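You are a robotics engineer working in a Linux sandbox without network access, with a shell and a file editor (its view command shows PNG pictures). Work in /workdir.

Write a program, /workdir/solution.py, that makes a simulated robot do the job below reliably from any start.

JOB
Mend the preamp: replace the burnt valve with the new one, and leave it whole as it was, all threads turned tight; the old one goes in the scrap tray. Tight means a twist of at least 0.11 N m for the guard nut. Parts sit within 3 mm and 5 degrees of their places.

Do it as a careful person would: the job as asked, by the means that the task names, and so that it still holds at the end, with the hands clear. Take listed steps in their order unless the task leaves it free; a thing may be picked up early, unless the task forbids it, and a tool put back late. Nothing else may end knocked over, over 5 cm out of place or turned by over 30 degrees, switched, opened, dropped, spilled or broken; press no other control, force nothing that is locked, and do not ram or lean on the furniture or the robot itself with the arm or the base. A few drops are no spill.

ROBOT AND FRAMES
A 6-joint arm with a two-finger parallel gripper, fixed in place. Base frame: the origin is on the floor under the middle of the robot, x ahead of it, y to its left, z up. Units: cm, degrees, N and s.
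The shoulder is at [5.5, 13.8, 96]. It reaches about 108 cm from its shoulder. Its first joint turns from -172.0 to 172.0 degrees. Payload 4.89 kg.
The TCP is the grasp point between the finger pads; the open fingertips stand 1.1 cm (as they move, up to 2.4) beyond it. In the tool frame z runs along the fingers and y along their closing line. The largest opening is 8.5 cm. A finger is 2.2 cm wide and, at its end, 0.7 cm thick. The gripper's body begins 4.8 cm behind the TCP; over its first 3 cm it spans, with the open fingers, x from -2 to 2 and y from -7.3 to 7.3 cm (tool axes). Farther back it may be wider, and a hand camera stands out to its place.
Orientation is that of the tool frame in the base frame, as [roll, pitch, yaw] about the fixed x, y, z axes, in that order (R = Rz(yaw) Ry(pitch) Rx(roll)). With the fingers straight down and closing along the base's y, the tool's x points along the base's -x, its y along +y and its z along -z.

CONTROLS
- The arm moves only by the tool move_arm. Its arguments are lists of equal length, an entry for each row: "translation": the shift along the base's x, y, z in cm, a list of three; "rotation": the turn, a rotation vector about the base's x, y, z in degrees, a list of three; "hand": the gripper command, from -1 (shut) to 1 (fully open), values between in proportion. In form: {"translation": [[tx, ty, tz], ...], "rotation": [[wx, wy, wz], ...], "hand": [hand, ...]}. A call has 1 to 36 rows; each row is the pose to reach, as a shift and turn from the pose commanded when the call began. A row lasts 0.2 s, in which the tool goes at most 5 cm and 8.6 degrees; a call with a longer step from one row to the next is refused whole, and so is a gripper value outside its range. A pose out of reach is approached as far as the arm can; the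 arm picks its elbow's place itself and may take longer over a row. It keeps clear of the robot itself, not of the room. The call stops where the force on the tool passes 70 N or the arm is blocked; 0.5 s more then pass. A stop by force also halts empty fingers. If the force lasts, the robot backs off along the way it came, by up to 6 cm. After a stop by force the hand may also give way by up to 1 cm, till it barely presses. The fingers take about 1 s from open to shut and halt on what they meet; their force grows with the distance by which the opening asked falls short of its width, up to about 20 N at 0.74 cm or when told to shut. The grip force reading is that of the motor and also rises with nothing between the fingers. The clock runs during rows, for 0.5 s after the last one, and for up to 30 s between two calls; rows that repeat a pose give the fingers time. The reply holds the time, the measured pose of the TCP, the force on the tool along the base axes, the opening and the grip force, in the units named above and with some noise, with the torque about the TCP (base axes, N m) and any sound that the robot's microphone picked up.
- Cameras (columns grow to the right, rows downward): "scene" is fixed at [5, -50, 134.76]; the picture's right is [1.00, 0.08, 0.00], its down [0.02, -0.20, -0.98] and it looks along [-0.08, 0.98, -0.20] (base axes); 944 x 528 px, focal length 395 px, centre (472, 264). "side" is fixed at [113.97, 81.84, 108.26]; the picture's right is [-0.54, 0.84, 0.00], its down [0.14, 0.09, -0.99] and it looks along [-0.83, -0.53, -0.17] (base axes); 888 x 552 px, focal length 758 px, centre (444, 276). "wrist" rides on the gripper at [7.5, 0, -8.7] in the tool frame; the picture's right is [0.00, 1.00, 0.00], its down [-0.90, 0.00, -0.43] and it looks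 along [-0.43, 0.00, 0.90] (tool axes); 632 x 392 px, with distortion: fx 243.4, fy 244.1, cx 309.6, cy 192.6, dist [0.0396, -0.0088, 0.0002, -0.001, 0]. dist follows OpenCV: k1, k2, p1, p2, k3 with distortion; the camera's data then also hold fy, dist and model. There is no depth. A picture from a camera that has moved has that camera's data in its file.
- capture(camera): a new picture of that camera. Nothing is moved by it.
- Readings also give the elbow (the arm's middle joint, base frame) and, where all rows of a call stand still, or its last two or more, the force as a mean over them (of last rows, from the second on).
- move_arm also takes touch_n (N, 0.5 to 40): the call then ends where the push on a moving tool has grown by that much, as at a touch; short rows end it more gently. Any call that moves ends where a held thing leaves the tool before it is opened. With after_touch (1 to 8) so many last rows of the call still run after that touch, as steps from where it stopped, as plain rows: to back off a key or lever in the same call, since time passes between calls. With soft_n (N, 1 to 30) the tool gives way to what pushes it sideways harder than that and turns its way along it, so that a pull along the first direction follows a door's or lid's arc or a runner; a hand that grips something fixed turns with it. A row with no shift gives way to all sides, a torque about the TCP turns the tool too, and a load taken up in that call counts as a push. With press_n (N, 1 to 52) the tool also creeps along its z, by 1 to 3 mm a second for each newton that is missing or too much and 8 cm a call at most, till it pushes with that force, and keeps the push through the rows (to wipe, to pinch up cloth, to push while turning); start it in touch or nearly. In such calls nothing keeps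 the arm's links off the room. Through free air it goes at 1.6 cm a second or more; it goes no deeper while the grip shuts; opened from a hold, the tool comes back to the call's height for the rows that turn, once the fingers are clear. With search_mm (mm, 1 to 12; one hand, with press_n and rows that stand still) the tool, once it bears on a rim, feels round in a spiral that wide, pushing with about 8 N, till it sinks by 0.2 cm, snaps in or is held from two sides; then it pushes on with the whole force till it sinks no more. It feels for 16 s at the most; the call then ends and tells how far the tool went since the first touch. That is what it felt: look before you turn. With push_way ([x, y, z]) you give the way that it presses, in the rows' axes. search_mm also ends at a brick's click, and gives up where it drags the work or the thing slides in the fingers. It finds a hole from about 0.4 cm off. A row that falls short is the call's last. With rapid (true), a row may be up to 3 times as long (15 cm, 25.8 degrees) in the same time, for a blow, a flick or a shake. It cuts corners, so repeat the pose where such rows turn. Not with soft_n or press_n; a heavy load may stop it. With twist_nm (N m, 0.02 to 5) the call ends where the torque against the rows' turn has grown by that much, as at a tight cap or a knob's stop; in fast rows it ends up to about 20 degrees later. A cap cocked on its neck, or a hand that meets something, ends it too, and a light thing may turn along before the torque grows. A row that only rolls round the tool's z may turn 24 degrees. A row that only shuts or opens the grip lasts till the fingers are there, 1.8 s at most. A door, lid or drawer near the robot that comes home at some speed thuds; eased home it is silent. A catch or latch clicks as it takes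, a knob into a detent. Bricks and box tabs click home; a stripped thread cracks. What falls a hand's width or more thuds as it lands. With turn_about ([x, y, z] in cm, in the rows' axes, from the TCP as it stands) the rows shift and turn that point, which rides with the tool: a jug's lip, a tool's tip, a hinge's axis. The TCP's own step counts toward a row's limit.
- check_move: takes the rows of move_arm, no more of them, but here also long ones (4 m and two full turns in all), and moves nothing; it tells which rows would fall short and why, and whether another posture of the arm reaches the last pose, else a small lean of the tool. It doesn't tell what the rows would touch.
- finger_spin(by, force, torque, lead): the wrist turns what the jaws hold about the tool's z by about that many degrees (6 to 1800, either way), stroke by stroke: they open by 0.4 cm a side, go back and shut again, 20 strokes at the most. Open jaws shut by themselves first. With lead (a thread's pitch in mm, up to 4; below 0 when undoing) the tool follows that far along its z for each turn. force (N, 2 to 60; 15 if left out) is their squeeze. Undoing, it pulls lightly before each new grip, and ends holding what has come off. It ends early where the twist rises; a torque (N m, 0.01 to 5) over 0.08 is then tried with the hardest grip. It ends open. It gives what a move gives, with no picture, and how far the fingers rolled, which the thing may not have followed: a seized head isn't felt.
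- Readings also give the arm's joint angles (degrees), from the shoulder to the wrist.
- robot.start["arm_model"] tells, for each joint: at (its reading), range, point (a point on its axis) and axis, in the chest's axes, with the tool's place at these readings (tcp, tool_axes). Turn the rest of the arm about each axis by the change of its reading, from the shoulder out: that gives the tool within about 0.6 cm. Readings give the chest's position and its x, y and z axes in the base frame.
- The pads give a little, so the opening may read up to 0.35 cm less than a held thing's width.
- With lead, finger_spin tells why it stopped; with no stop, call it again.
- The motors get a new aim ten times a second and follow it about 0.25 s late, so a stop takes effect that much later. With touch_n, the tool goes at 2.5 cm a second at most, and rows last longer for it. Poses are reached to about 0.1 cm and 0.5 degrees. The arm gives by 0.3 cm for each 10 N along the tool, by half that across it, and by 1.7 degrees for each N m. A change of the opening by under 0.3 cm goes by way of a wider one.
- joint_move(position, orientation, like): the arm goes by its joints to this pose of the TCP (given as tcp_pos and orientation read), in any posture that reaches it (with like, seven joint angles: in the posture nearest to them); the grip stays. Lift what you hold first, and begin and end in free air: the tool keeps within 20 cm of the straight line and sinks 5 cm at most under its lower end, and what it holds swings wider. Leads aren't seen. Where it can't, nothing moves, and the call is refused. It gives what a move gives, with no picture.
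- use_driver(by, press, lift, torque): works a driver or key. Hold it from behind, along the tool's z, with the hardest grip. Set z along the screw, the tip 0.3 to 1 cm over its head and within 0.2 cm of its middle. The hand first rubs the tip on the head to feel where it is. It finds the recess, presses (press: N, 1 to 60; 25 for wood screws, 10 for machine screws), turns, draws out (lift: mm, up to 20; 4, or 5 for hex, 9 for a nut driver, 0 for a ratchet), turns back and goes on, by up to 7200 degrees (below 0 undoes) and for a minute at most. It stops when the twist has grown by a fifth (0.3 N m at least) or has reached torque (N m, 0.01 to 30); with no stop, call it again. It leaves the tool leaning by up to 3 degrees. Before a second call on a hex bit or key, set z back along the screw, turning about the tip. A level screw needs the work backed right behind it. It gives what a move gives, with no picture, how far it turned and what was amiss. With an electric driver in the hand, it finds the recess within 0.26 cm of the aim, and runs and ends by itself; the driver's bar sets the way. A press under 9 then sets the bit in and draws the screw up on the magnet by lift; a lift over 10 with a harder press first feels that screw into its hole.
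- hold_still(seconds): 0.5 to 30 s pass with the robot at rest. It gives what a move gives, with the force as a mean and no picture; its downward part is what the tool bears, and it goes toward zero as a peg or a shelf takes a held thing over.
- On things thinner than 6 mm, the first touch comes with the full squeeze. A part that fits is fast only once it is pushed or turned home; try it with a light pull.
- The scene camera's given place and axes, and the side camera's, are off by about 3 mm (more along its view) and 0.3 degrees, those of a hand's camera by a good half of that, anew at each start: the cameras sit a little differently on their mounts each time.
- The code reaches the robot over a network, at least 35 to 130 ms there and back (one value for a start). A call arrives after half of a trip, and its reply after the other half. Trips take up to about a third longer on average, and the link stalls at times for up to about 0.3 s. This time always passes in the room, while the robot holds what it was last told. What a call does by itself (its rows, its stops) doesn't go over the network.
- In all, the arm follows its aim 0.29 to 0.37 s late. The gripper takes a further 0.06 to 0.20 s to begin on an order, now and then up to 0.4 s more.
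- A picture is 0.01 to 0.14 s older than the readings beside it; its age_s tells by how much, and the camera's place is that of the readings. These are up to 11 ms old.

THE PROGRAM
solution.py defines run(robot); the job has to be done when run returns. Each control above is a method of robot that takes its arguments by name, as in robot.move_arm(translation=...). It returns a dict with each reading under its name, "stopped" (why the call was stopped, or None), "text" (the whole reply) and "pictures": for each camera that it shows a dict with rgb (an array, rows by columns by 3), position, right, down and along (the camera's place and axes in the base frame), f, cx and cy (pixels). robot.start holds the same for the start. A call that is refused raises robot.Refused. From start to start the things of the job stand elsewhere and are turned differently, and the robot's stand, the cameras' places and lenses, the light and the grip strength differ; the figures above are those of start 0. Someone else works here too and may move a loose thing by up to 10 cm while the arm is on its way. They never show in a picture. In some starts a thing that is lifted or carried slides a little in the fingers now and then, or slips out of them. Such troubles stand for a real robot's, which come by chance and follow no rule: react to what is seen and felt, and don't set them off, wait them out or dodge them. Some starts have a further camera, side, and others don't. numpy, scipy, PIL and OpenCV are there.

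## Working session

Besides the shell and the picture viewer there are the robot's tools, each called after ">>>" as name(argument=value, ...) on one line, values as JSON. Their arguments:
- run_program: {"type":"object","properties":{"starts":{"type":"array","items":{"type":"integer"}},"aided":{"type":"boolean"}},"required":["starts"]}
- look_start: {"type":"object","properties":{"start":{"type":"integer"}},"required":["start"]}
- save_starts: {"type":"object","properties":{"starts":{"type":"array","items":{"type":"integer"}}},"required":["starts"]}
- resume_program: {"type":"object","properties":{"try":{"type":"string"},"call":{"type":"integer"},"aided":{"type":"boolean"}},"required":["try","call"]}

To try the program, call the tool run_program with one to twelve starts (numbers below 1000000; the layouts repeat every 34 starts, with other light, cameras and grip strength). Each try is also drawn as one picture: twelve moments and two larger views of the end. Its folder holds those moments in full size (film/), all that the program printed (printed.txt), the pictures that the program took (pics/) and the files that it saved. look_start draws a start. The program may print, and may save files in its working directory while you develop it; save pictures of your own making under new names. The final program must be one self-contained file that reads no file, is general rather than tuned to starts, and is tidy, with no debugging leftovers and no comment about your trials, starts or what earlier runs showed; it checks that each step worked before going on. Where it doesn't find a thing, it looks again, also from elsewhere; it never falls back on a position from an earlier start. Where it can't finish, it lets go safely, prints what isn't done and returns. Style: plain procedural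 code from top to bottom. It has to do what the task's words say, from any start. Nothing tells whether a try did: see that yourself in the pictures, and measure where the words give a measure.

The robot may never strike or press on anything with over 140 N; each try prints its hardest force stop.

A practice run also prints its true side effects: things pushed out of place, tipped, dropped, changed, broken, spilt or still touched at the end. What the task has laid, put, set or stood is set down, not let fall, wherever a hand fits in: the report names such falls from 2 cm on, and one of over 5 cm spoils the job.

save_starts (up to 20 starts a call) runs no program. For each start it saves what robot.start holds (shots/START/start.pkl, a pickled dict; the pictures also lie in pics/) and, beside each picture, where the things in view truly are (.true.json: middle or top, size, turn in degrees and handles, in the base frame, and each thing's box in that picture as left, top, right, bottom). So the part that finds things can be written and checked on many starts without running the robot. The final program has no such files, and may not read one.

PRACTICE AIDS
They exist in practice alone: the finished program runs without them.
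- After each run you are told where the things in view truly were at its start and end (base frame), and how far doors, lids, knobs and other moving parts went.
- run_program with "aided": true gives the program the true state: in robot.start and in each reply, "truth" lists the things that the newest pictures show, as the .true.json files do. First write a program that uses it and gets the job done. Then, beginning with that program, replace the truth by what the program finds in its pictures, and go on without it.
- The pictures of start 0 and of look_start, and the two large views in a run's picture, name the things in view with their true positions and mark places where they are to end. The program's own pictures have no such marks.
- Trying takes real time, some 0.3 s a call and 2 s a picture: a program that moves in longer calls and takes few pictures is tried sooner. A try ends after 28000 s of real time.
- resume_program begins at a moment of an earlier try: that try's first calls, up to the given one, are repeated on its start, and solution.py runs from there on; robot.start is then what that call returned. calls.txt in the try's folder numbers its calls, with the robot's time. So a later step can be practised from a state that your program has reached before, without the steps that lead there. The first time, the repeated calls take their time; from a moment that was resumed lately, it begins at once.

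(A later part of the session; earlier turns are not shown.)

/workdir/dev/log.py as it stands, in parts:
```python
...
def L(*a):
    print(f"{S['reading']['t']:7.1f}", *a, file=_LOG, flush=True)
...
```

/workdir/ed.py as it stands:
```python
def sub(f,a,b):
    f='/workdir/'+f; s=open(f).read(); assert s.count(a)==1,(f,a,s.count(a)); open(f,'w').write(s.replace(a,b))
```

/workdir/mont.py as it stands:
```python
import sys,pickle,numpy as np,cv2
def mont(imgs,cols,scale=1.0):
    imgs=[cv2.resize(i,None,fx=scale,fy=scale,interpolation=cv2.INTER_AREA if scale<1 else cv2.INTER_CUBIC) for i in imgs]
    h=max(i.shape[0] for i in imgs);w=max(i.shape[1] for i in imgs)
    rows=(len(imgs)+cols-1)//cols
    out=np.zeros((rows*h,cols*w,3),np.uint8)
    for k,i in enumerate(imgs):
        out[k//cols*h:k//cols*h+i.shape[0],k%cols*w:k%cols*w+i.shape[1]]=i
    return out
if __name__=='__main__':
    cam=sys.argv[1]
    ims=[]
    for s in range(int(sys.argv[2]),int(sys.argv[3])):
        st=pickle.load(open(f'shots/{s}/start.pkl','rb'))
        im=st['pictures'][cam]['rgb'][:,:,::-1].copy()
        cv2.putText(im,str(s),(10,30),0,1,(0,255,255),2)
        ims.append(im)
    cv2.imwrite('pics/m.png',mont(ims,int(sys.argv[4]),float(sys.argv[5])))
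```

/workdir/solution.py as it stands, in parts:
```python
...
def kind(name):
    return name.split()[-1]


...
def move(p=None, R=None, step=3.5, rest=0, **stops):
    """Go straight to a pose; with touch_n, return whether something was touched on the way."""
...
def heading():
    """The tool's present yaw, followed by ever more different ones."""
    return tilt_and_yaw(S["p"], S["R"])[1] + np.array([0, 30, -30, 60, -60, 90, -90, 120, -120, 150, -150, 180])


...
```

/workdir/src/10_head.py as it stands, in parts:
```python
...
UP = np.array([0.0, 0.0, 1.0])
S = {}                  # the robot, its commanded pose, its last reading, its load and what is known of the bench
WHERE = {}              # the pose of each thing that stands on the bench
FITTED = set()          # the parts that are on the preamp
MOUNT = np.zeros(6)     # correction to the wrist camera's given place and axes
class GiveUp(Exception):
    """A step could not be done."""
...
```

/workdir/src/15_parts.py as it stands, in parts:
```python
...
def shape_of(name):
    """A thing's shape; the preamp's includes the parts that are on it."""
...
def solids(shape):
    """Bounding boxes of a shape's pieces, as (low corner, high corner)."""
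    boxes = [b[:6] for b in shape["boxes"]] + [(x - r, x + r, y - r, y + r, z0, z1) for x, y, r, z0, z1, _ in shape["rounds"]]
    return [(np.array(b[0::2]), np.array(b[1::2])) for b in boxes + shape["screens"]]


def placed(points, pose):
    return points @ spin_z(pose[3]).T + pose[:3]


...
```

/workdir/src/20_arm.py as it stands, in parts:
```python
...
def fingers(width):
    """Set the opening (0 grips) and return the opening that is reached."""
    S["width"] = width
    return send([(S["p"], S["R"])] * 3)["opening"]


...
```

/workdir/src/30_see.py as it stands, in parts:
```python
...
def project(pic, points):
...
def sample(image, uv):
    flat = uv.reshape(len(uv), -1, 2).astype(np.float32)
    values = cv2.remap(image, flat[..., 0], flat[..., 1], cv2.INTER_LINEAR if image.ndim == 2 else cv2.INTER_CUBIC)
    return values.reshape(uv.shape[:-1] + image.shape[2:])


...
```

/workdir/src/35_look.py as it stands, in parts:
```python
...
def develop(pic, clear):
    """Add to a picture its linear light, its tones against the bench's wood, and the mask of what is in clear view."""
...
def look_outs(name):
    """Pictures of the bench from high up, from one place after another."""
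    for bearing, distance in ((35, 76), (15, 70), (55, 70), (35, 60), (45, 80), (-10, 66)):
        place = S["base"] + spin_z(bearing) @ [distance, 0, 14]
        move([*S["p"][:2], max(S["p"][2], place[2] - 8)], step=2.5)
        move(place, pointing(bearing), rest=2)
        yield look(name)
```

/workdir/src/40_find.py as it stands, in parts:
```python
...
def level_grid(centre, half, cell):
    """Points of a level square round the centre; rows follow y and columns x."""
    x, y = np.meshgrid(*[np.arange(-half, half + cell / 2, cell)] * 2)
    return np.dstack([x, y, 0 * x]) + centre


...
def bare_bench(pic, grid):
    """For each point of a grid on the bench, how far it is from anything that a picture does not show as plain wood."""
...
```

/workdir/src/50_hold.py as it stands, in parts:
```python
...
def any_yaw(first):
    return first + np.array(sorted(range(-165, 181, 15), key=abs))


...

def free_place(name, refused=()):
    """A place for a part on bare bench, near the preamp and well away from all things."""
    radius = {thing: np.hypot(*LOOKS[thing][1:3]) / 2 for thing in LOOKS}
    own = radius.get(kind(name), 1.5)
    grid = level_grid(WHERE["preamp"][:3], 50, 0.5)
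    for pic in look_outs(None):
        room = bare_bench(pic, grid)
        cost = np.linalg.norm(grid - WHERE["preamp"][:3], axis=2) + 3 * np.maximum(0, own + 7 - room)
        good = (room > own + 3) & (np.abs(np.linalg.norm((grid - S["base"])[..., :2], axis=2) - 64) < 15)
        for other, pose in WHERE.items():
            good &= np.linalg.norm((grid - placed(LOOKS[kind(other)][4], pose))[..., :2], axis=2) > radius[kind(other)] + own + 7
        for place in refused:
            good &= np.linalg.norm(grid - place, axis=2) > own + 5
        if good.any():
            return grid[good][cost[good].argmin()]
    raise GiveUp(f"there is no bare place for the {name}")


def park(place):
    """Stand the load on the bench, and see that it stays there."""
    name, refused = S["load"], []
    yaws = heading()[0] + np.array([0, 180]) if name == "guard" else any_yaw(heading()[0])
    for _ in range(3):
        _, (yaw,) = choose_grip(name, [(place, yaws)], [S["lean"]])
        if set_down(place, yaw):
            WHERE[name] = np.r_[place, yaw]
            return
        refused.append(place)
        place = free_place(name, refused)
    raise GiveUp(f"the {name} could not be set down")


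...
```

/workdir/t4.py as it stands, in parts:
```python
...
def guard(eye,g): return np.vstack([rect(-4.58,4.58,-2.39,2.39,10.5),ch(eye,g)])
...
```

>>> run_program(starts=[1,2], aided=true)

```text
start 1: the program ran to its end; ended at 550 s after 101 calls; force stops 0; side effects: none; picture: runs/025_start1/film.png
truly, at the start (base frame, cm): valve preamp middle [70.9, 53.5, 81.6], turned -63.0 degrees; valve shield middle [72.9, 50.6, 82.8], turned -63.0 degrees; valve guard middle [72.9, 50.6, 83.2], turned -63.0 degrees; new valve middle [76.8, 33.9, 79.2], turned -48.0 degrees; guard nut middle [71.3, 53.8, 87.1], turned -63.0 degrees; guard nut middle [74.5, 47.4, 87.1], turned -63.0 degrees; scrap top [51.5, 51.1, 76.4], turned -52.0 degrees
truly, at the end (base frame, cm): valve preamp middle [70.9, 53.5, 81.6], turned -63.0 degrees; valve shield middle [72.9, 50.6, 82.8], turned -63.0 degrees; valve guard middle [72.9, 50.6, 83.2], turned -63.0 degrees; new valve middle [76.8, 33.9, 79.2], turned -48.0 degrees; guard nut middle [81.5, 23.0, 76.6], turned 61.0 degrees; guard nut middle [65.4, 37.1, 76.6], turned 88.0 degrees; scrap top [51.5, 51.1, 76.4], turned -52.0 degrees
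truly, parts that move: tool drawer slides from 0 (shut) to 320 (open) mm: 0 at the start, 0 to 0 on the way, 0 at the end; heat knob turns from 0 (shut) to 270 (open) degrees: 0 at the start, 0 to 0 on the way, 0 at the end; cleaning cupboard door turns from 0 (shut) to 100 (open) degrees: 0 at the start, 0 to 0 on the way, 0 at the end
Stopped: there is no bare place for the guard. Not done: take off the guard; take off the shield; scrap the burnt valve; fit the new valve; refit the shield; refit the guard; tighten the inner nut; tighten the outer nut.
t 550.0 real 721

start 2: the program ran to its end; ended at 553 s after 107 calls; force stops 0; side effects: none; picture: runs/025_start2/film.png
truly, at the start (base frame, cm): valve preamp middle [58.5, 46.4, 81.6], turned -31.0 degrees; valve shield middle [61.7, 44.9, 82.8], turned -31.0 degrees; valve guard middle [61.7, 44.9, 83.2], turned -31.0 degrees; new valve middle [68.7, 36.1, 79.2], turned -31.0 degrees; guard nut middle [58.6, 46.8, 87.1], turned -31.0 degrees; guard nut middle [64.8, 43.1, 87.1], turned -31.0 degrees; scrap top [61.5, 62.9, 76.4], turned -29.0 degrees
truly, at the end (base frame, cm): valve preamp middle [58.5, 46.4, 81.6], turned -31.0 degrees; valve shield middle [61.7, 44.9, 82.8], turned -31.0 degrees; valve guard middle [61.7, 44.9, 83.2], turned -31.0 degrees; new valve middle [68.7, 36.1, 79.2], turned -31.0 degrees; guard nut middle [82.2, 20.0, 76.6], turned 94.0 degrees; guard nut middle [78.3, 28.5, 76.6], turned 127.0 degrees; scrap top [61.5, 62.9, 76.4], turned -29.0 degrees
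truly, parts that move: tool drawer slides from 0 (shut) to 320 (open) mm: 0 at the start, 0 to 0 on the way, 0 at the end; heat knob turns from 0 (shut) to 270 (open) degrees: 0 at the start, 0 to 0 on the way, 0 at the end; lead drawer slides from 0 (shut) to 320 (open) mm: 0 at the start, 0 to 0 on the way, 0 at the end
Stopped: there is no bare place for the guard. Not done: take off the guard; take off the shield; scrap the burnt valve; fit the new valve; refit the shield; refit the guard; tighten the inner nut; tighten the outer nut.
t 552.5 real 729
```

```bash
cd /workdir; sed -n '24,$p' runs/025_start1/log.txt | cut -c1-200; cat > lab.py <<'EOF'
import pickle,glob,numpy as np,cv2,time
np.set_printoptions(precision=3,suppress=True,linewidth=170)
for f in sorted(glob.glob('/workdir/src/*.py')): exec(compile(open(f).read(),f,'exec'),globals())
from mont import mont
S.update(base=np.array([5.98,0,95.99]),span=81.704,side=13.4,wrist=10.0,hand=24.2,load=None)
def load(f):
    d=pickle.load(open(f,'rb')); p=d['pic']; p['truth']=d['truth']; p['r']=d['r']; p['name']=f
    if 'mount' in d:
        MOUNT[:]=d['mount']; WHERE.clear(); WHERE.update(d['where']); FITTED.clear(); FITTED.update(d['fitted']); S['bench']=d['bench']; S['wood']=d['wood']
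    S['reading']=d['r']
    return develop(p,p['clear'])
def T(p,name): return [t for t in p['truth'] if t['name']==name]
def out(ims,cols,g=.7): cv2.imwrite('/workdir/pics/v.png',mont([(255*(i[:,:,::-1]/255.)**g).astype(np.uint8) for i in ims],cols))
def draw(pose,size=300,txt=''):
    found,left=S['dbg']; ims=[]
    for p,pts,uv,n,w in found:
        q=project(p,placed(pts,pose)); c=(q.max(0)+q.min(0))/2; h=np.abs(q-c).max()*1.15+10; o=c-h; s=size/h/2
        im=cv2.warpAffine(p['rgb'],np.array([[s,0,-o[0]*s],[0,s,-o[1]*s]]),(size,size),flags=cv2.INTER_CUBIC)
        for a,b,ww in zip(q,uv,w):
            cv2.circle(im,tuple(((a-o)*s*16).astype(int)),16,(0,255,0) if ww>.3 and np.linalg.norm(a-b)<.5 else (255,0,0) if ww>.3 else (0,0,255),-1,cv2.LINE_AA,4)
        cv2.putText(im,txt,(3,14),0,.45,(255,255,0),1); ims.append(im)
    return ims
EOF
cat > t13.py <<'EOF'
from lab import *
ims=[]
for f in sorted(glob.glob('runs/025_start1/*None.pkl'))[2:6]+sorted(glob.glob('runs/025_start2/*None.pkl'))[2:6]:
    p=load(f); g=level_grid(WHERE['preamp'][:3],50,.5); room=bare_bench(p,g); im=sample(p['rgb'],project(p,g))
    im2=cv2.applyColorMap(np.clip(room*20,0,255).astype(np.uint8),cv2.COLORMAP_JET)[:,:,::-1]
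    ims+=[cv2.resize(i[::-1],(300,300)) for i in(im,im2)]; print(room.max())
out(ims,4,1)
EOF
python3 t13.py
```

```text
   66.5       pic 014_None 
   66.5   free_place outer nut -> [65.41 37.06 75.97]
   69.0       pic 015_preamp 
   71.8       pic 016_preamp 
   71.8         share red 0.97 44
   71.8       is_there pic preamp [ 72.92  50.55  75.97 -63.32] 0.8887634 -> True
   71.8         share red 0.92 59
   71.8       is_there pic preamp [ 72.92  50.55  75.97 -63.32] 0.8590899 -> True
   71.8     inspect preamp -> [ 72.92  50.55  75.97 -63.32]
   71.8   locate preamp -> [ 72.92  50.55  75.97 -63.32]
   71.8   choose_grip outer nut -> [0 [25.37]]
   79.9   straddle outer nut [ 74.53  47.33  86.47 -63.32] 25.37 -> True
  147.4       *   [74.48, 47.35, 89.3] [-179.1, -0.4, -5.6] F [0.0, 0.7, 0.3] w 2.59 -870.0 
  223.8       *   [74.48, 47.36, 89.53] [-179.2, -0.2, -5.2] F [0.2, -0.2, -0.8] w 2.59 -900.0 
  270.1       * it has come off its thread and is still held  [74.49, 47.4, 90.13] [-179.5, 0.1, -5.3] F [0.7, 0.3, -0.6] w 1.7 -540.0 
  271.4   take_up outer nut [74.49 47.4  87.53] -> True
  273.1   choose_grip outer nut -> [0.00 [174.70]]
  282.4       * TOUCH  [65.41, 37.05, 78.66] [180.0, -0.2, -5.3] F [-0.1, 0.4, -0.2] w 1.7  
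  286.4   set_down [65.41 37.06 75.97] 174.70 -> True
  288.1       pic 017_nut 
  288.1         share brass 0.86 529
  288.1       is_there pic outer nut [ 65.51  36.99  75.97 174.7 ] 0.7580648 -> True
  288.1     inspect outer nut -> [ 65.51  36.99  75.97 174.7 ]
  288.1   locate outer nut -> [ 65.51  36.99  75.97 174.7 ]
  288.1 unscrew outer nut -> None
  295.0       pic 018_None 
  295.0   free_place inner nut -> [81.42 23.05 75.97]
  297.4       pic 019_preamp 
  300.2       pic 020_preamp 
  300.2         share red 0.97 44
  300.2       is_there pic preamp [ 72.93  50.55  75.97 -63.31] 0.933501 -> True
  300.2         share red 0.9 59
  300.2       is_there pic preamp [ 72.93  50.55  75.97 -63.31] 0.88781637 -> True
  300.2     inspect preamp -> [ 72.93  50.55  75.97 -63.31]
  300.2   locate preamp -> [ 72.93  50.55  75.97 -63.31]
  300.2   choose_grip inner nut -> [0 [30.34]]
  309.1   straddle inner nut [ 71.31  53.76  86.47 -63.31] 30.34 -> True
  376.8       *   [71.27, 53.81, 89.25] [-179.7, 0.5, 0.4] F [0.3, -1.1, -0.4] w 2.56 -870.0 
  453.5       *   [71.29, 53.83, 89.51] [179.6, 0.7, 0.0] F [0.2, -0.3, -1.0] w 2.56 -900.0 
  498.9       * it has come off its thread and is still held  [71.27, 53.84, 90.08] [179.7, 0.5, -0.2] F [0.7, -0.2, 0.0] w 1.62 -540.0 
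  500.2   take_up inner nut [71.27 53.84 87.48] -> True
  501.9   choose_grip inner nut -> [0.00 [164.80]]
  512.4       * TOUCH  [81.44, 23.03, 78.64] [179.9, 0.0, -15.1] F [-0.2, -0.2, 0.2] w 1.62  
  516.7   set_down [81.42 23.05 75.97] 164.80 -> True
  518.4       pic 021_nut 
  518.4         share brass 0.89 529
  518.4       is_there pic inner nut [ 81.55  22.94  75.97 164.8 ] 0.80525255 -> True
  518.4     inspect inner nut -> [ 81.55  22.94  75.97 164.8 ]
  518.4   locate inner nut -> [ 81.55  22.94  75.97 164.8 ]
  518.4 unscrew inner nut -> None
  525.0       pic 022_None 
  528.8       pic 023_None 
  533.7       pic 024_None 
  537.6       pic 025_None 
  541.3       pic 026_None 
  547.5       pic 027_None 
  550.0 END [-0.03  0.13 -0.14 -0.05  0.01 -0.08] 75.97
11.18914794921875
5.298449516296387
7.590699195861816
10.09844970703125
13.49224853515625
8.5
11.5
12.5
```

View /workdir/pics/v.png

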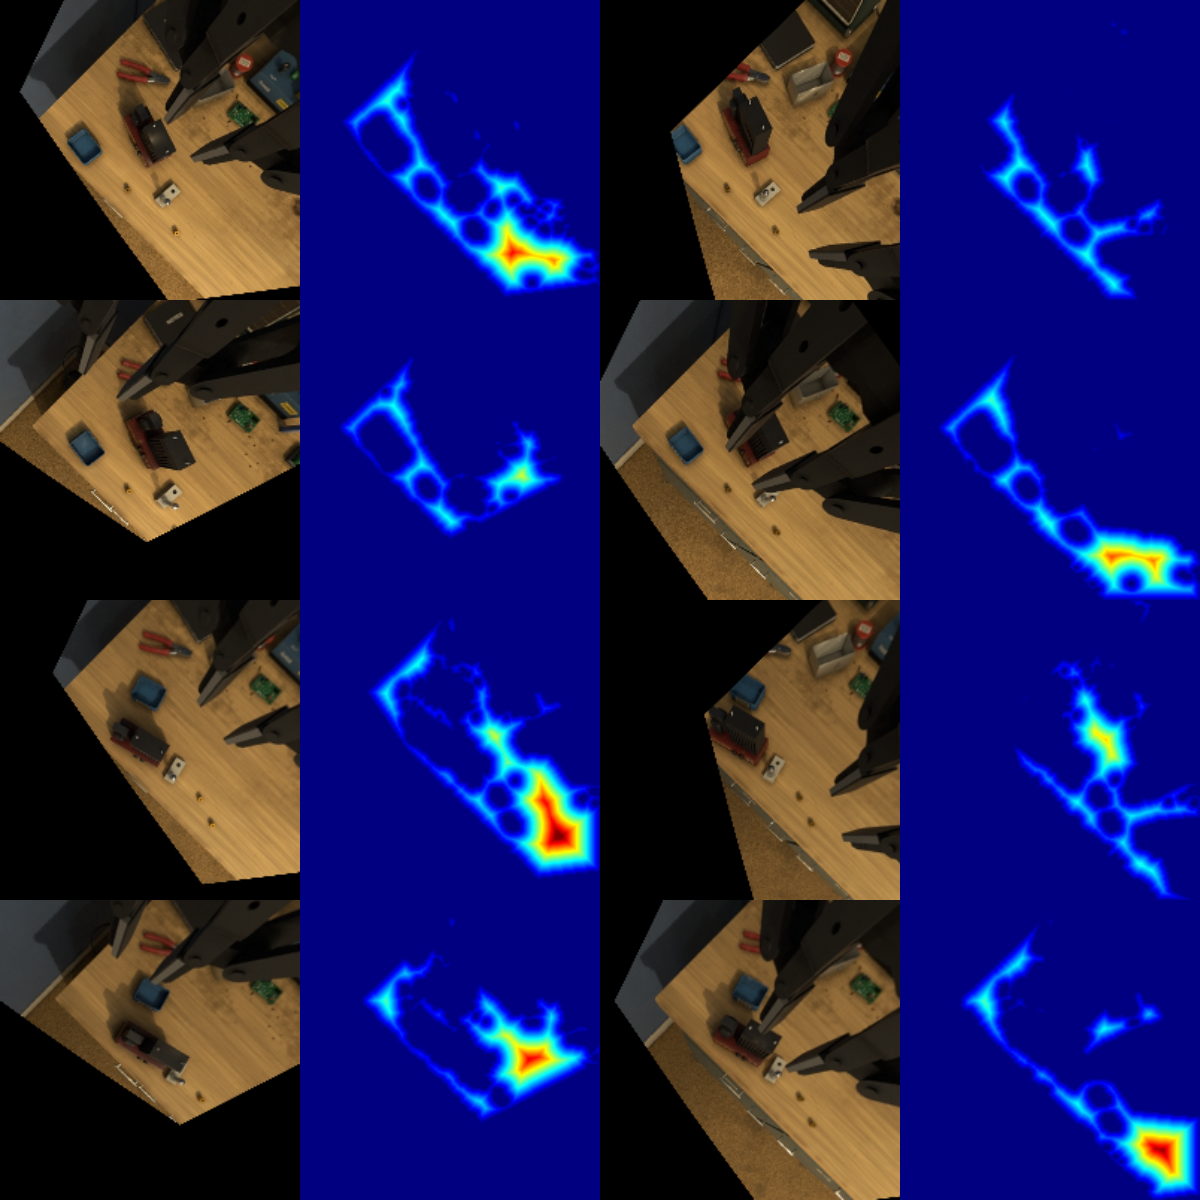

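```bash
cd /workdir && python3 - <<'EOF'
from ed import sub
s=open('src/50_hold.py').read()
a=s.index('def free_place'); b=s.index('def park')
s=s[:a]+'''def best_place(pic, name, refused):
    """The place for a part that a picture shows as bare, roomy and near the preamp, yet out of the hand's way."""
    radius = max(np.linalg.norm(high[:2]) for _, high in solids(shape_of(name)))
    grid = level_grid(WHERE["preamp"][:3], 50, 0.5)
    room = bare_bench(pic, grid) - radius
    reach = np.linalg.norm((grid - S["base"])[..., :2], axis=2)
    cost = np.linalg.norm(grid - WHERE["preamp"][:3], axis=2) + 8 * np.maximum(0, 4 - room) + np.maximum(0, reach - 80)
    for thing in ("preamp", "holder", "tray"):
        cost += 4 * np.maximum(0, 14 - np.linalg.norm(grid - WHERE[thing][:3], axis=2))
    good = (room > 1.5) & (reach > 45) & (reach < 87)
    for place in refused:
        good &= np.linalg.norm(grid - place, axis=2) > radius + 5
    return grid[good][cost[good].argmin()] if good.any() else None


def free_place(name, refused=()):
    for pic in look_outs(None):
        place = best_place(pic, name, refused)
        if place is not None:
            return place
    raise GiveUp(f"there is no bare place for the {name}")


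'''+s[b:]
open('src/50_hold.py','w').write(s)
sub('src/35_look.py','''    for bearing, distance in (''','''    if not S["load"] and S["width"] < 8.5:
        fingers(8.5)
    for bearing, distance in (''')
EOF
cat > t14.py <<'EOF'
from lab import *
import re
ims=[]
F=sorted(glob.glob('runs/021_*/001_s0.pkl')+glob.glob('runs/018_*/s1.pkl')+glob.glob('runs/022_start1*/002_survey45.pkl'))+['runs/025_start1/001_preamp.pkl']
for f in F:
    d=pickle.load(open(f,'rb')); p=d['pic']; K={t['name']:t for t in d['truth']}
    c=np.zeros(p['rgb'].shape[:2],np.uint8); c[3:222,3:-3]=1; c[222:330,245:375]=1; S['wood']=0; p=develop(p,c)
    try:
        for n,k in(('preamp','valve guard'),('holder','new valve'),('tray','scrap')): WHERE[n]=np.r_[K[k].get('centre',K[k].get('top'))[:2],76,0]
    except KeyError: print(f,'missing');continue
    g=level_grid(WHERE['preamp'][:3],50,.5); im=sample(p['rgb'],project(p,g)).copy(); res=[]
    for n,r in(('outer nut',1.2),('inner nut',1.2),('guard',5.2),('shield',2)):
        q=best_place(p,n,[]); res.append(None if q is None else round(np.linalg.norm(q-WHERE['preamp'][:3])))
        if q is None: continue
        cv2.circle(im,tuple(((q-g[0,0])[:2]*2).astype(int)),int(r*2),(255,255,255),1)
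        a=np.arange(12)*np.pi/6; ring=q+(r+1.5)*np.stack([np.cos(a),np.sin(a),0*a],1); top=q+(r+.5)*np.stack([np.cos(a),np.sin(a),0*a],1)+(1.2 if r<1.5 else 6)*UP
        cv2.fillConvexPoly(p['clear'],cv2.convexHull(project(p,np.vstack([ring,top])).astype(np.int32)),0)
    print(f,res); ims.append(cv2.resize(im[::-1],(260,260)))
out(ims,5)
EOF
python3 t14.py; head -20 runs/025_start1/calls.txt | cut -c1-150
```

```text
runs/018_start11/s1.pkl [14, 14, 31, 20]
runs/018_start13/s1.pkl [25, 13, None, 19]
runs/018_start16/s1.pkl [15, 14, 23, 26]
runs/018_start2/s1.pkl [14, 24, 27, 20]
runs/018_start4/s1.pkl [14, 21, 30, 21]
runs/018_start7/s1.pkl [14, 20, 24, 26]
runs/021_start0/001_s0.pkl [14, 18, 28, 14]
runs/021_start1/001_s0.pkl [14, 24, 32, 19]
runs/021_start12/001_s0.pkl [21, 14, 35, 14]
runs/021_start15/001_s0.pkl [14, 19, 25, 26]
runs/021_start17/001_s0.pkl [14, 14, 31, 19]
runs/021_start3/001_s0.pkl [27, 18, None, 12]
runs/021_start5/001_s0.pkl [18, 13, 29, 26]
runs/021_start6/001_s0.pkl [20, 13, 26, 27]
runs/021_start8/001_s0.pkl [15, 19, 32, 13]
runs/021_start9/001_s0.pkl [14, 15, 23, 23]
runs/022_start10/002_survey45.pkl [14, 14, 20, 20]
runs/022_start13/002_survey45.pkl [25, 13, None, 19]
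runs/022_start18/002_survey45.pkl [14, 18, 29, 11]
runs/025_start1/001_preamp.pkl [14, 25, 32, 18]
1 0.9 s move_arm
2 4.1 s move_arm
3 4.1 s capture
4 7.1 s move_arm
5 7.2 s capture
6 11.8 s move_arm
7 11.9 s capture
8 13.6 s move_arm
9 13.7 s capture
10 16.2 s move_arm
11 16.3 s capture
12 18.8 s move_arm
13 18.9 s capture
14 21.5 s move_arm
15 21.5 s capture
16 23.9 s move_arm
17 23.9 s capture
18 25.7 s move_arm
19 25.7 s capture
20 29.4 s move_arm
```

View /workdir/pics/v.png

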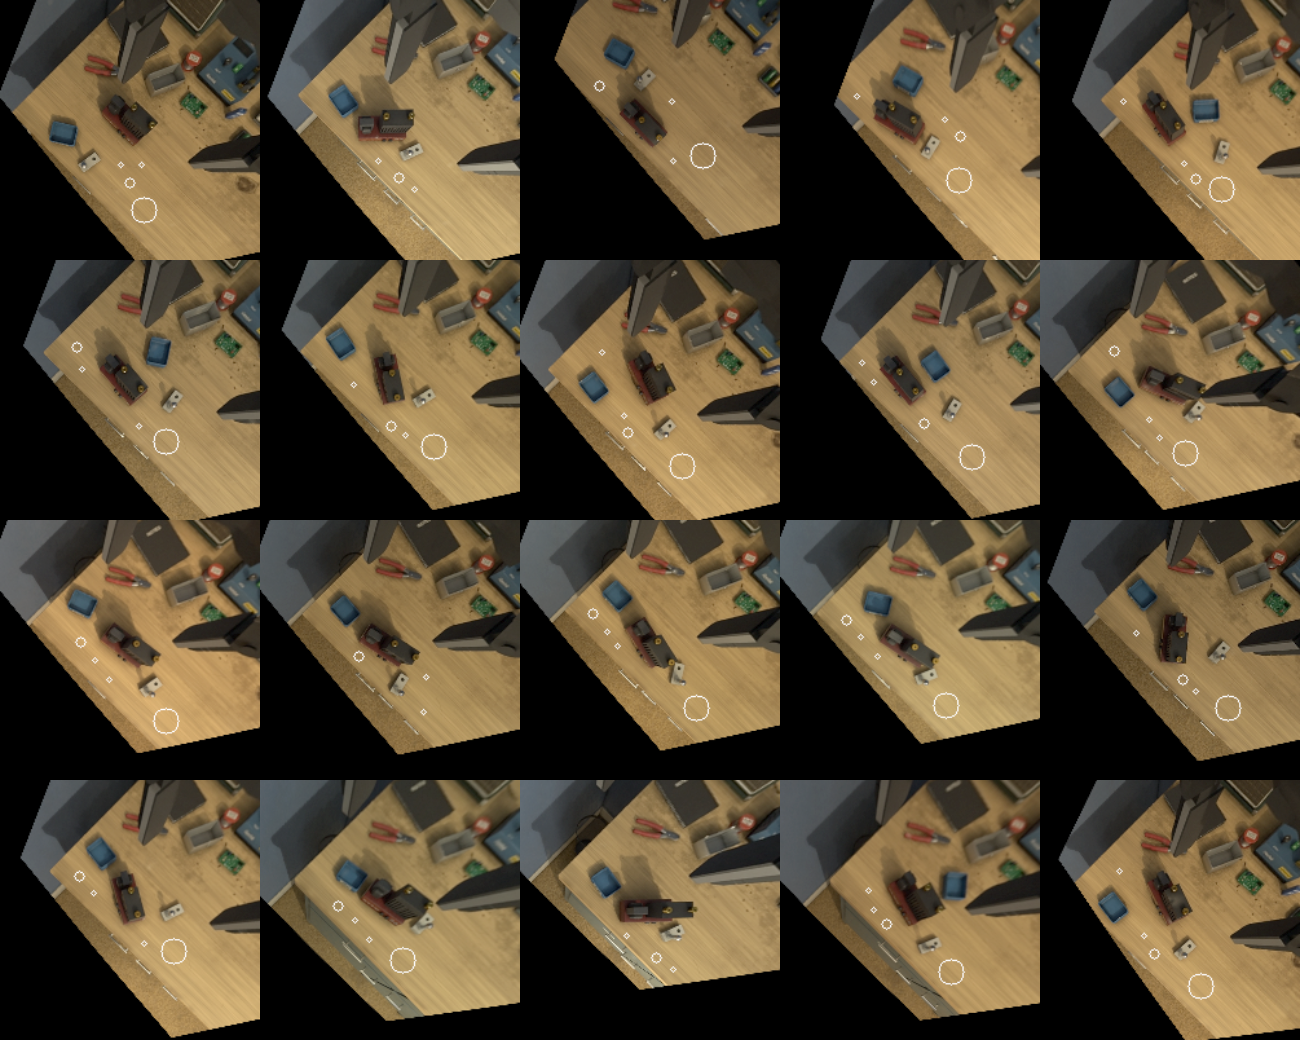

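```bash
cd /workdir && python3 - <<'EOF'
from ed import sub
sub('src/50_hold.py','''    good = (room > 1.5) & (reach > 45) & (reach < 87)
    for place in refused:
        good &= np.linalg.norm(grid - place, axis=2) > radius + 5
''','''    good = (room > 0.5) & (reach > 45) & (reach < 87)
    for place in refused:
        if place is not None:
            good &= np.linalg.norm(grid - place, axis=2) > radius + 10
''')
sub('src/50_hold.py','''    for pic in look_outs(None):
        place = best_place(pic, name, refused)
''','''    """Look for a place for a part; a nut leaves the best one for the guard."""
    for pic in look_outs(None):
        kept = best_place(pic, "guard", []) if kind(name) == "nut" and "guard" in FITTED else None
        place = best_place(pic, name, [kept, *refused])
''')
sub('src/50_hold.py','''    yaws = heading()[0] + np.array([0, 180]) if name == "guard" else any_yaw(heading()[0])
''','''    yaws = any_yaw(heading()[0])
''')
sub('t14.py',"q=best_place(p,n,[]);","q=best_place(p,n,[best_place(p,'guard',[]) if r<1.5 else None]);")
EOF
python3 t14.py | tr '\n' ' '
cat >> dev/log.py <<'EOF'
import os
class _Count:
    def __init__(s, rb): s.rb = rb; s.n = 0; s.Refused = rb.Refused; s.start = rb.start
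    def __getattr__(s, k):
        fn = getattr(s.rb, k)
        def w(*a, **kw):
            s.n += 1; return fn(*a, **kw)
        return w
_RES = globals().get('_RES')
def _step(name):
    fn = globals()[name]
    def w(*a):
        global _RES
        key = name + ':' + ''.join(a)
        if _RES:
            if key != _RES[1]: return
            d = pickle.load(open(f'/workdir/{_RES[0]}/state_{key}.pk', 'rb')); _RES = None
            S.update(d['S']); WHERE.clear(); WHERE.update(d['W']); FITTED.clear(); FITTED.update(d['F']); MOUNT[:] = d['M']; _C.n = d['n']
        else:
            move()
        pickle.dump(dict(S={k: v for k, v in S.items() if k not in ('robot', 'reading', 'dbg', 'depth')}, W=WHERE, F=FITTED, M=MOUNT, n=_C.n), open(f'state_{key}.pk', 'wb'))
        L('=== STEP', key, 'call', _C.n, 'real', round(time.time() - _T0))
        return fn(*a)
    globals()[name] = w
for _n in 'survey unscrew take_off scrap refit screw_on'.split(): _step(_n)
_run2 = run
def run(robot):
    global _C, _T0
    _C = _Count(robot); _T0 = time.time()
    if 'arm_model' not in robot.start: robot.start.update({k: v for k, v in pickle.load(open('/workdir/shots/0/start.pkl', 'rb')).items() if k == 'arm_model'})
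    _run2(_C)
EOF
cat > mk.sh <<'EOF'
cd /workdir; (cat src/*.py; [ -n "$1" ] && echo "_RES=('runs/$1','$2')"; cat dev/log.py $3) > solution.py; python3 -m py_compile solution.py
EOF
./mk.sh
```

```text
runs/018_start11/s1.pkl [28, 28, 16, 14] runs/018_start13/s1.pkl [14, 13, 24, 17] runs/018_start16/s1.pkl [14, 14, 22, 26] runs/018_start2/s1.pkl [14, 24, 27, 20] runs/018_start4/s1.pkl [21, 15, 14, 31] runs/018_start7/s1.pkl [14, 20, 24, 26] runs/021_start0/001_s0.pkl [14, 16, 27, 25] runs/021_start1/001_s0.pkl [24, 31, 14, 39] runs/021_start12/001_s0.pkl [21, 14, 35, 14] runs/021_start15/001_s0.pkl [22, 26, 14, 25] runs/021_start17/001_s0.pkl [14, 14, 31, 19] runs/021_start3/001_s0.pkl [18, 13, 28, 17] runs/021_start5/001_s0.pkl [18, 13, 29, 26] runs/021_start6/001_s0.pkl [20, 13, 26, 27] runs/021_start8/001_s0.pkl [15, 13, 23, 22] runs/021_start9/001_s0.pkl [15, 13, 23, 23] runs/022_start10/002_survey45.pkl [14, 14, 20, 20] runs/022_start13/002_survey45.pkl [13, 16, 23, 14] runs/022_start18/002_survey45.pkl [12, 29, 19, 10] runs/025_start1/001_preamp.pkl [25, 31, 14, 39] 
```

>>> run_program(starts=[1,13,10,18], aided=true)

```text
start 1: the program ran to its end; ended at 1127 s after 464 calls; force stops 0; side effects: pa guard on the floor; picture: runs/026_start1/film.png
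truly, at the start (base frame, cm): valve preamp middle [70.9, 53.5, 81.6], turned -63.0 degrees; valve shield middle [72.9, 50.6, 82.8], turned -63.0 degrees; valve guard middle [72.9, 50.6, 83.2], turned -63.0 degrees; new valve middle [76.8, 33.9, 79.2], turned -48.0 degrees; guard nut middle [71.3, 53.8, 87.1], turned -63.0 degrees; guard nut middle [74.5, 47.4, 87.1], turned -63.0 degrees; scrap top [51.5, 51.1, 76.4], turned -52.0 degrees
truly, at the end (base frame, cm): valve preamp middle [71.0, 53.5, 81.6], turned -63.0 degrees; valve shield middle [72.9, 50.6, 82.8], turned -65.0 degrees; valve guard middle [82.6, -4.5, 2.4], turned -161.0 degrees; new valve middle [72.9, 50.6, 82.7], turned -49.0 degrees; guard nut middle [82.9, 21.1, 76.6], turned 61.0 degrees; guard nut middle [53.9, 65.5, 76.6], turned 87.0 degrees; burnt valve middle [51.5, 50.9, 79.0], turned -63.0 degrees; scrap top [51.5, 51.1, 76.4], turned -52.0 degrees; valve holder middle [78.5, 35.4, 76.6], turned -48.0 degrees
truly, parts that move: tool drawer slides from 0 (shut) to 320 (open) mm: 0 at the start, 0 to 0 on the way, 0 at the end; heat knob turns from 0 (shut) to 270 (open) degrees: 0 at the start, 0 to 0 on the way, 0 at the end; lead drawer slides from 0 (shut) to 320 (open) mm: 0 at the start, 0 to 0 on the way, 0 at the end
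Stopped: there is no bare place for the guard. Not done: refit the guard; tighten the inner nut; tighten the outer nut.
t 1127.2 real 1365

start 13: the program ran to its end; ended at 1525 s after 523 calls; force stops 0; side effects: none; picture: runs/026_start13/film.png
truly, at the start (base frame, cm): valve preamp middle [76.0, 41.0, 81.6], turned 1.0 degrees; valve shield middle [79.5, 41.5, 82.8], turned 1.0 degrees; valve guard middle [79.5, 41.5, 83.2], turned 1.0 degrees; new valve middle [85.5, 32.1, 79.2], turned -65.0 degrees; guard nut middle [75.9, 41.4, 87.1], turned 1.0 degrees; guard nut middle [83.1, 41.5, 87.1], turned 1.0 degrees; scrap top [62.0, 51.8, 76.4], turned -55.0 degrees
truly, at the end (base frame, cm): valve preamp middle [76.0, 41.0, 81.6], turned 1.0 degrees; valve shield middle [79.4, 41.4, 82.8], turned 1.0 degrees; valve guard middle [79.4, 41.4, 83.2], turned 2.0 degrees; new valve middle [79.5, 41.5, 82.7], turned -65.0 degrees; guard nut middle [75.9, 41.4, 87.1], turned -6.0 degrees; guard nut middle [83.1, 41.5, 87.1], turned -10.0 degrees; burnt valve middle [62.0, 51.5, 79.0], turned 1.0 degrees; scrap top [62.0, 51.8, 76.4], turned -55.0 degrees; valve holder middle [87.5, 33.0, 76.6], turned -65.0 degrees; scrap tray middle [62.0, 51.8, 77.1], turned -55.0 degrees; pliers middle [81.2, 70.7, 76.8], turned -17.0 degrees; tool drawer middle [84.5, 39.9, 62.3], slid to 0.0 (shut 0.0, open 32.0); open pedal shell middle [102.2, 66.1, 77.8], turned -69.0 degrees
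truly, parts that move: tool drawer slides from 0 (shut) to 320 (open) mm: 0 at the start, 0 to 0 on the way, 0 at the end; cleaning cupboard door turns from 0 (shut) to 100 (open) degrees: 0 at the start, 0 to 0 on the way, 0 at the end
Done: the new valve is in, the preamp is closed and tight, and the burnt valve is in the scrap tray.
t 1525.2 real 1832

start 10: the program ran to its end; ended at 122 s after 52 calls; force stops 0; side effects: none; picture: runs/026_start10/film.png
truly, at the start (base frame, cm): valve preamp middle [74.5, 55.6, 81.6], turned -36.0 degrees; valve shield middle [77.5, 53.8, 82.8], turned -36.0 degrees; valve guard middle [77.5, 53.8, 83.2], turned -36.0 degrees; new valve middle [87.7, 47.1, 79.2], turned -45.0 degrees; guard nut middle [74.6, 55.9, 87.1], turned -36.0 degrees; guard nut middle [80.4, 51.7, 87.1], turned -36.0 degrees; scrap top [62.1, 66.0, 76.4], turned -36.0 degrees
truly, at the end (base frame, cm): valve preamp middle [74.5, 55.6, 81.6], turned -36.0 degrees; valve shield middle [77.5, 53.8, 82.8], turned -36.0 degrees; valve guard middle [77.5, 53.8, 83.2], turned -36.0 degrees; new valve middle [87.7, 47.1, 79.2], turned -45.0 degrees; guard nut middle [74.6, 55.9, 87.1], turned -36.0 degrees; guard nut middle [80.4, 51.7, 87.1], turned -36.0 degrees; scrap top [62.1, 66.0, 76.4], turned -36.0 degrees; scrap tray middle [62.1, 66.0, 77.1], turned -36.0 degrees; valve holder middle [89.2, 48.7, 76.6], turned -45.0 degrees; pliers middle [77.6, 81.3, 76.8], turned -17.0 degrees; tool drawer middle [80.9, 50.5, 62.3], slid to 0.0 (shut 0.0, open 32.0); open pedal shell middle [98.6, 76.7, 77.8], turned -69.0 degrees
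truly, parts that move: tool drawer slides from 0 (shut) to 320 (open) mm: 0 at the start, 0 to 0 on the way, 0 at the end
Stopped: there is no way to get at the outer nut or its place. Not done: unscrew the outer nut; unscrew the inner nut; take off the guard; take off the shield; scrap the burnt valve; fit the new valve; refit the shield; refit the guard; tighten the inner nut; tighten the outer nut.
t 121.9 real 121

start 18: the program ran to its end; ended at 1464 s after 508 calls; force stops 0; side effects: none; picture: runs/026_start18/film.png
truly, at the start (base frame, cm): valve preamp middle [69.6, 56.6, 81.6], turned -60.0 degrees; valve shield middle [71.7, 53.8, 82.8], turned -60.0 degrees; valve guard middle [71.7, 53.8, 83.2], turned -60.0 degrees; new valve middle [76.7, 39.4, 79.2], turned -68.0 degrees; guard nut middle [69.9, 56.9, 87.1], turned -60.0 degrees; guard nut middle [73.6, 50.7, 87.1], turned -60.0 degrees; scrap top [87.7, 62.5, 76.4], turned 86.0 degrees
truly, at the end (base frame, cm): valve preamp middle [69.6, 56.7, 81.6], turned -60.0 degrees; valve shield middle [71.7, 53.9, 82.8], turned -60.0 degrees; valve guard middle [71.6, 53.9, 83.2], turned -60.0 degrees; new valve middle [71.7, 53.9, 82.7], turned -68.0 degrees; guard nut middle [69.9, 57.0, 87.1], turned -87.0 degrees; guard nut middle [73.5, 50.8, 87.1], turned 132.0 degrees; burnt valve middle [86.3, 61.2, 79.0], turned -120.0 degrees; scrap top [87.7, 62.5, 76.4], turned 86.0 degrees; valve holder middle [78.7, 40.2, 76.6], turned -68.0 degrees; scrap tray middle [87.7, 62.5, 77.1], turned 86.0 degrees; pliers middle [77.6, 81.3, 76.8], turned -17.0 degrees; tool drawer middle [80.9, 50.5, 62.3], slid to 0.0 (shut 0.0, open 32.0)
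truly, parts that move: tool drawer slides from 0 (shut) to 320 (open) mm: 0 at the start, 0 to 0 on the way, 0 at the end; cleaning cupboard door turns from 0 (shut) to 100 (open) degrees: 0 at the start, 0 to 0 on the way, 0 at the end; heat knob turns from 0 (shut) to 270 (open) degrees: 0 at the start, 0 to 0 on the way, 0 at the end
Done: the new valve is in, the preamp is closed and tight, and the burnt valve is in the scrap tray.
t 1464.2 real 1630
```

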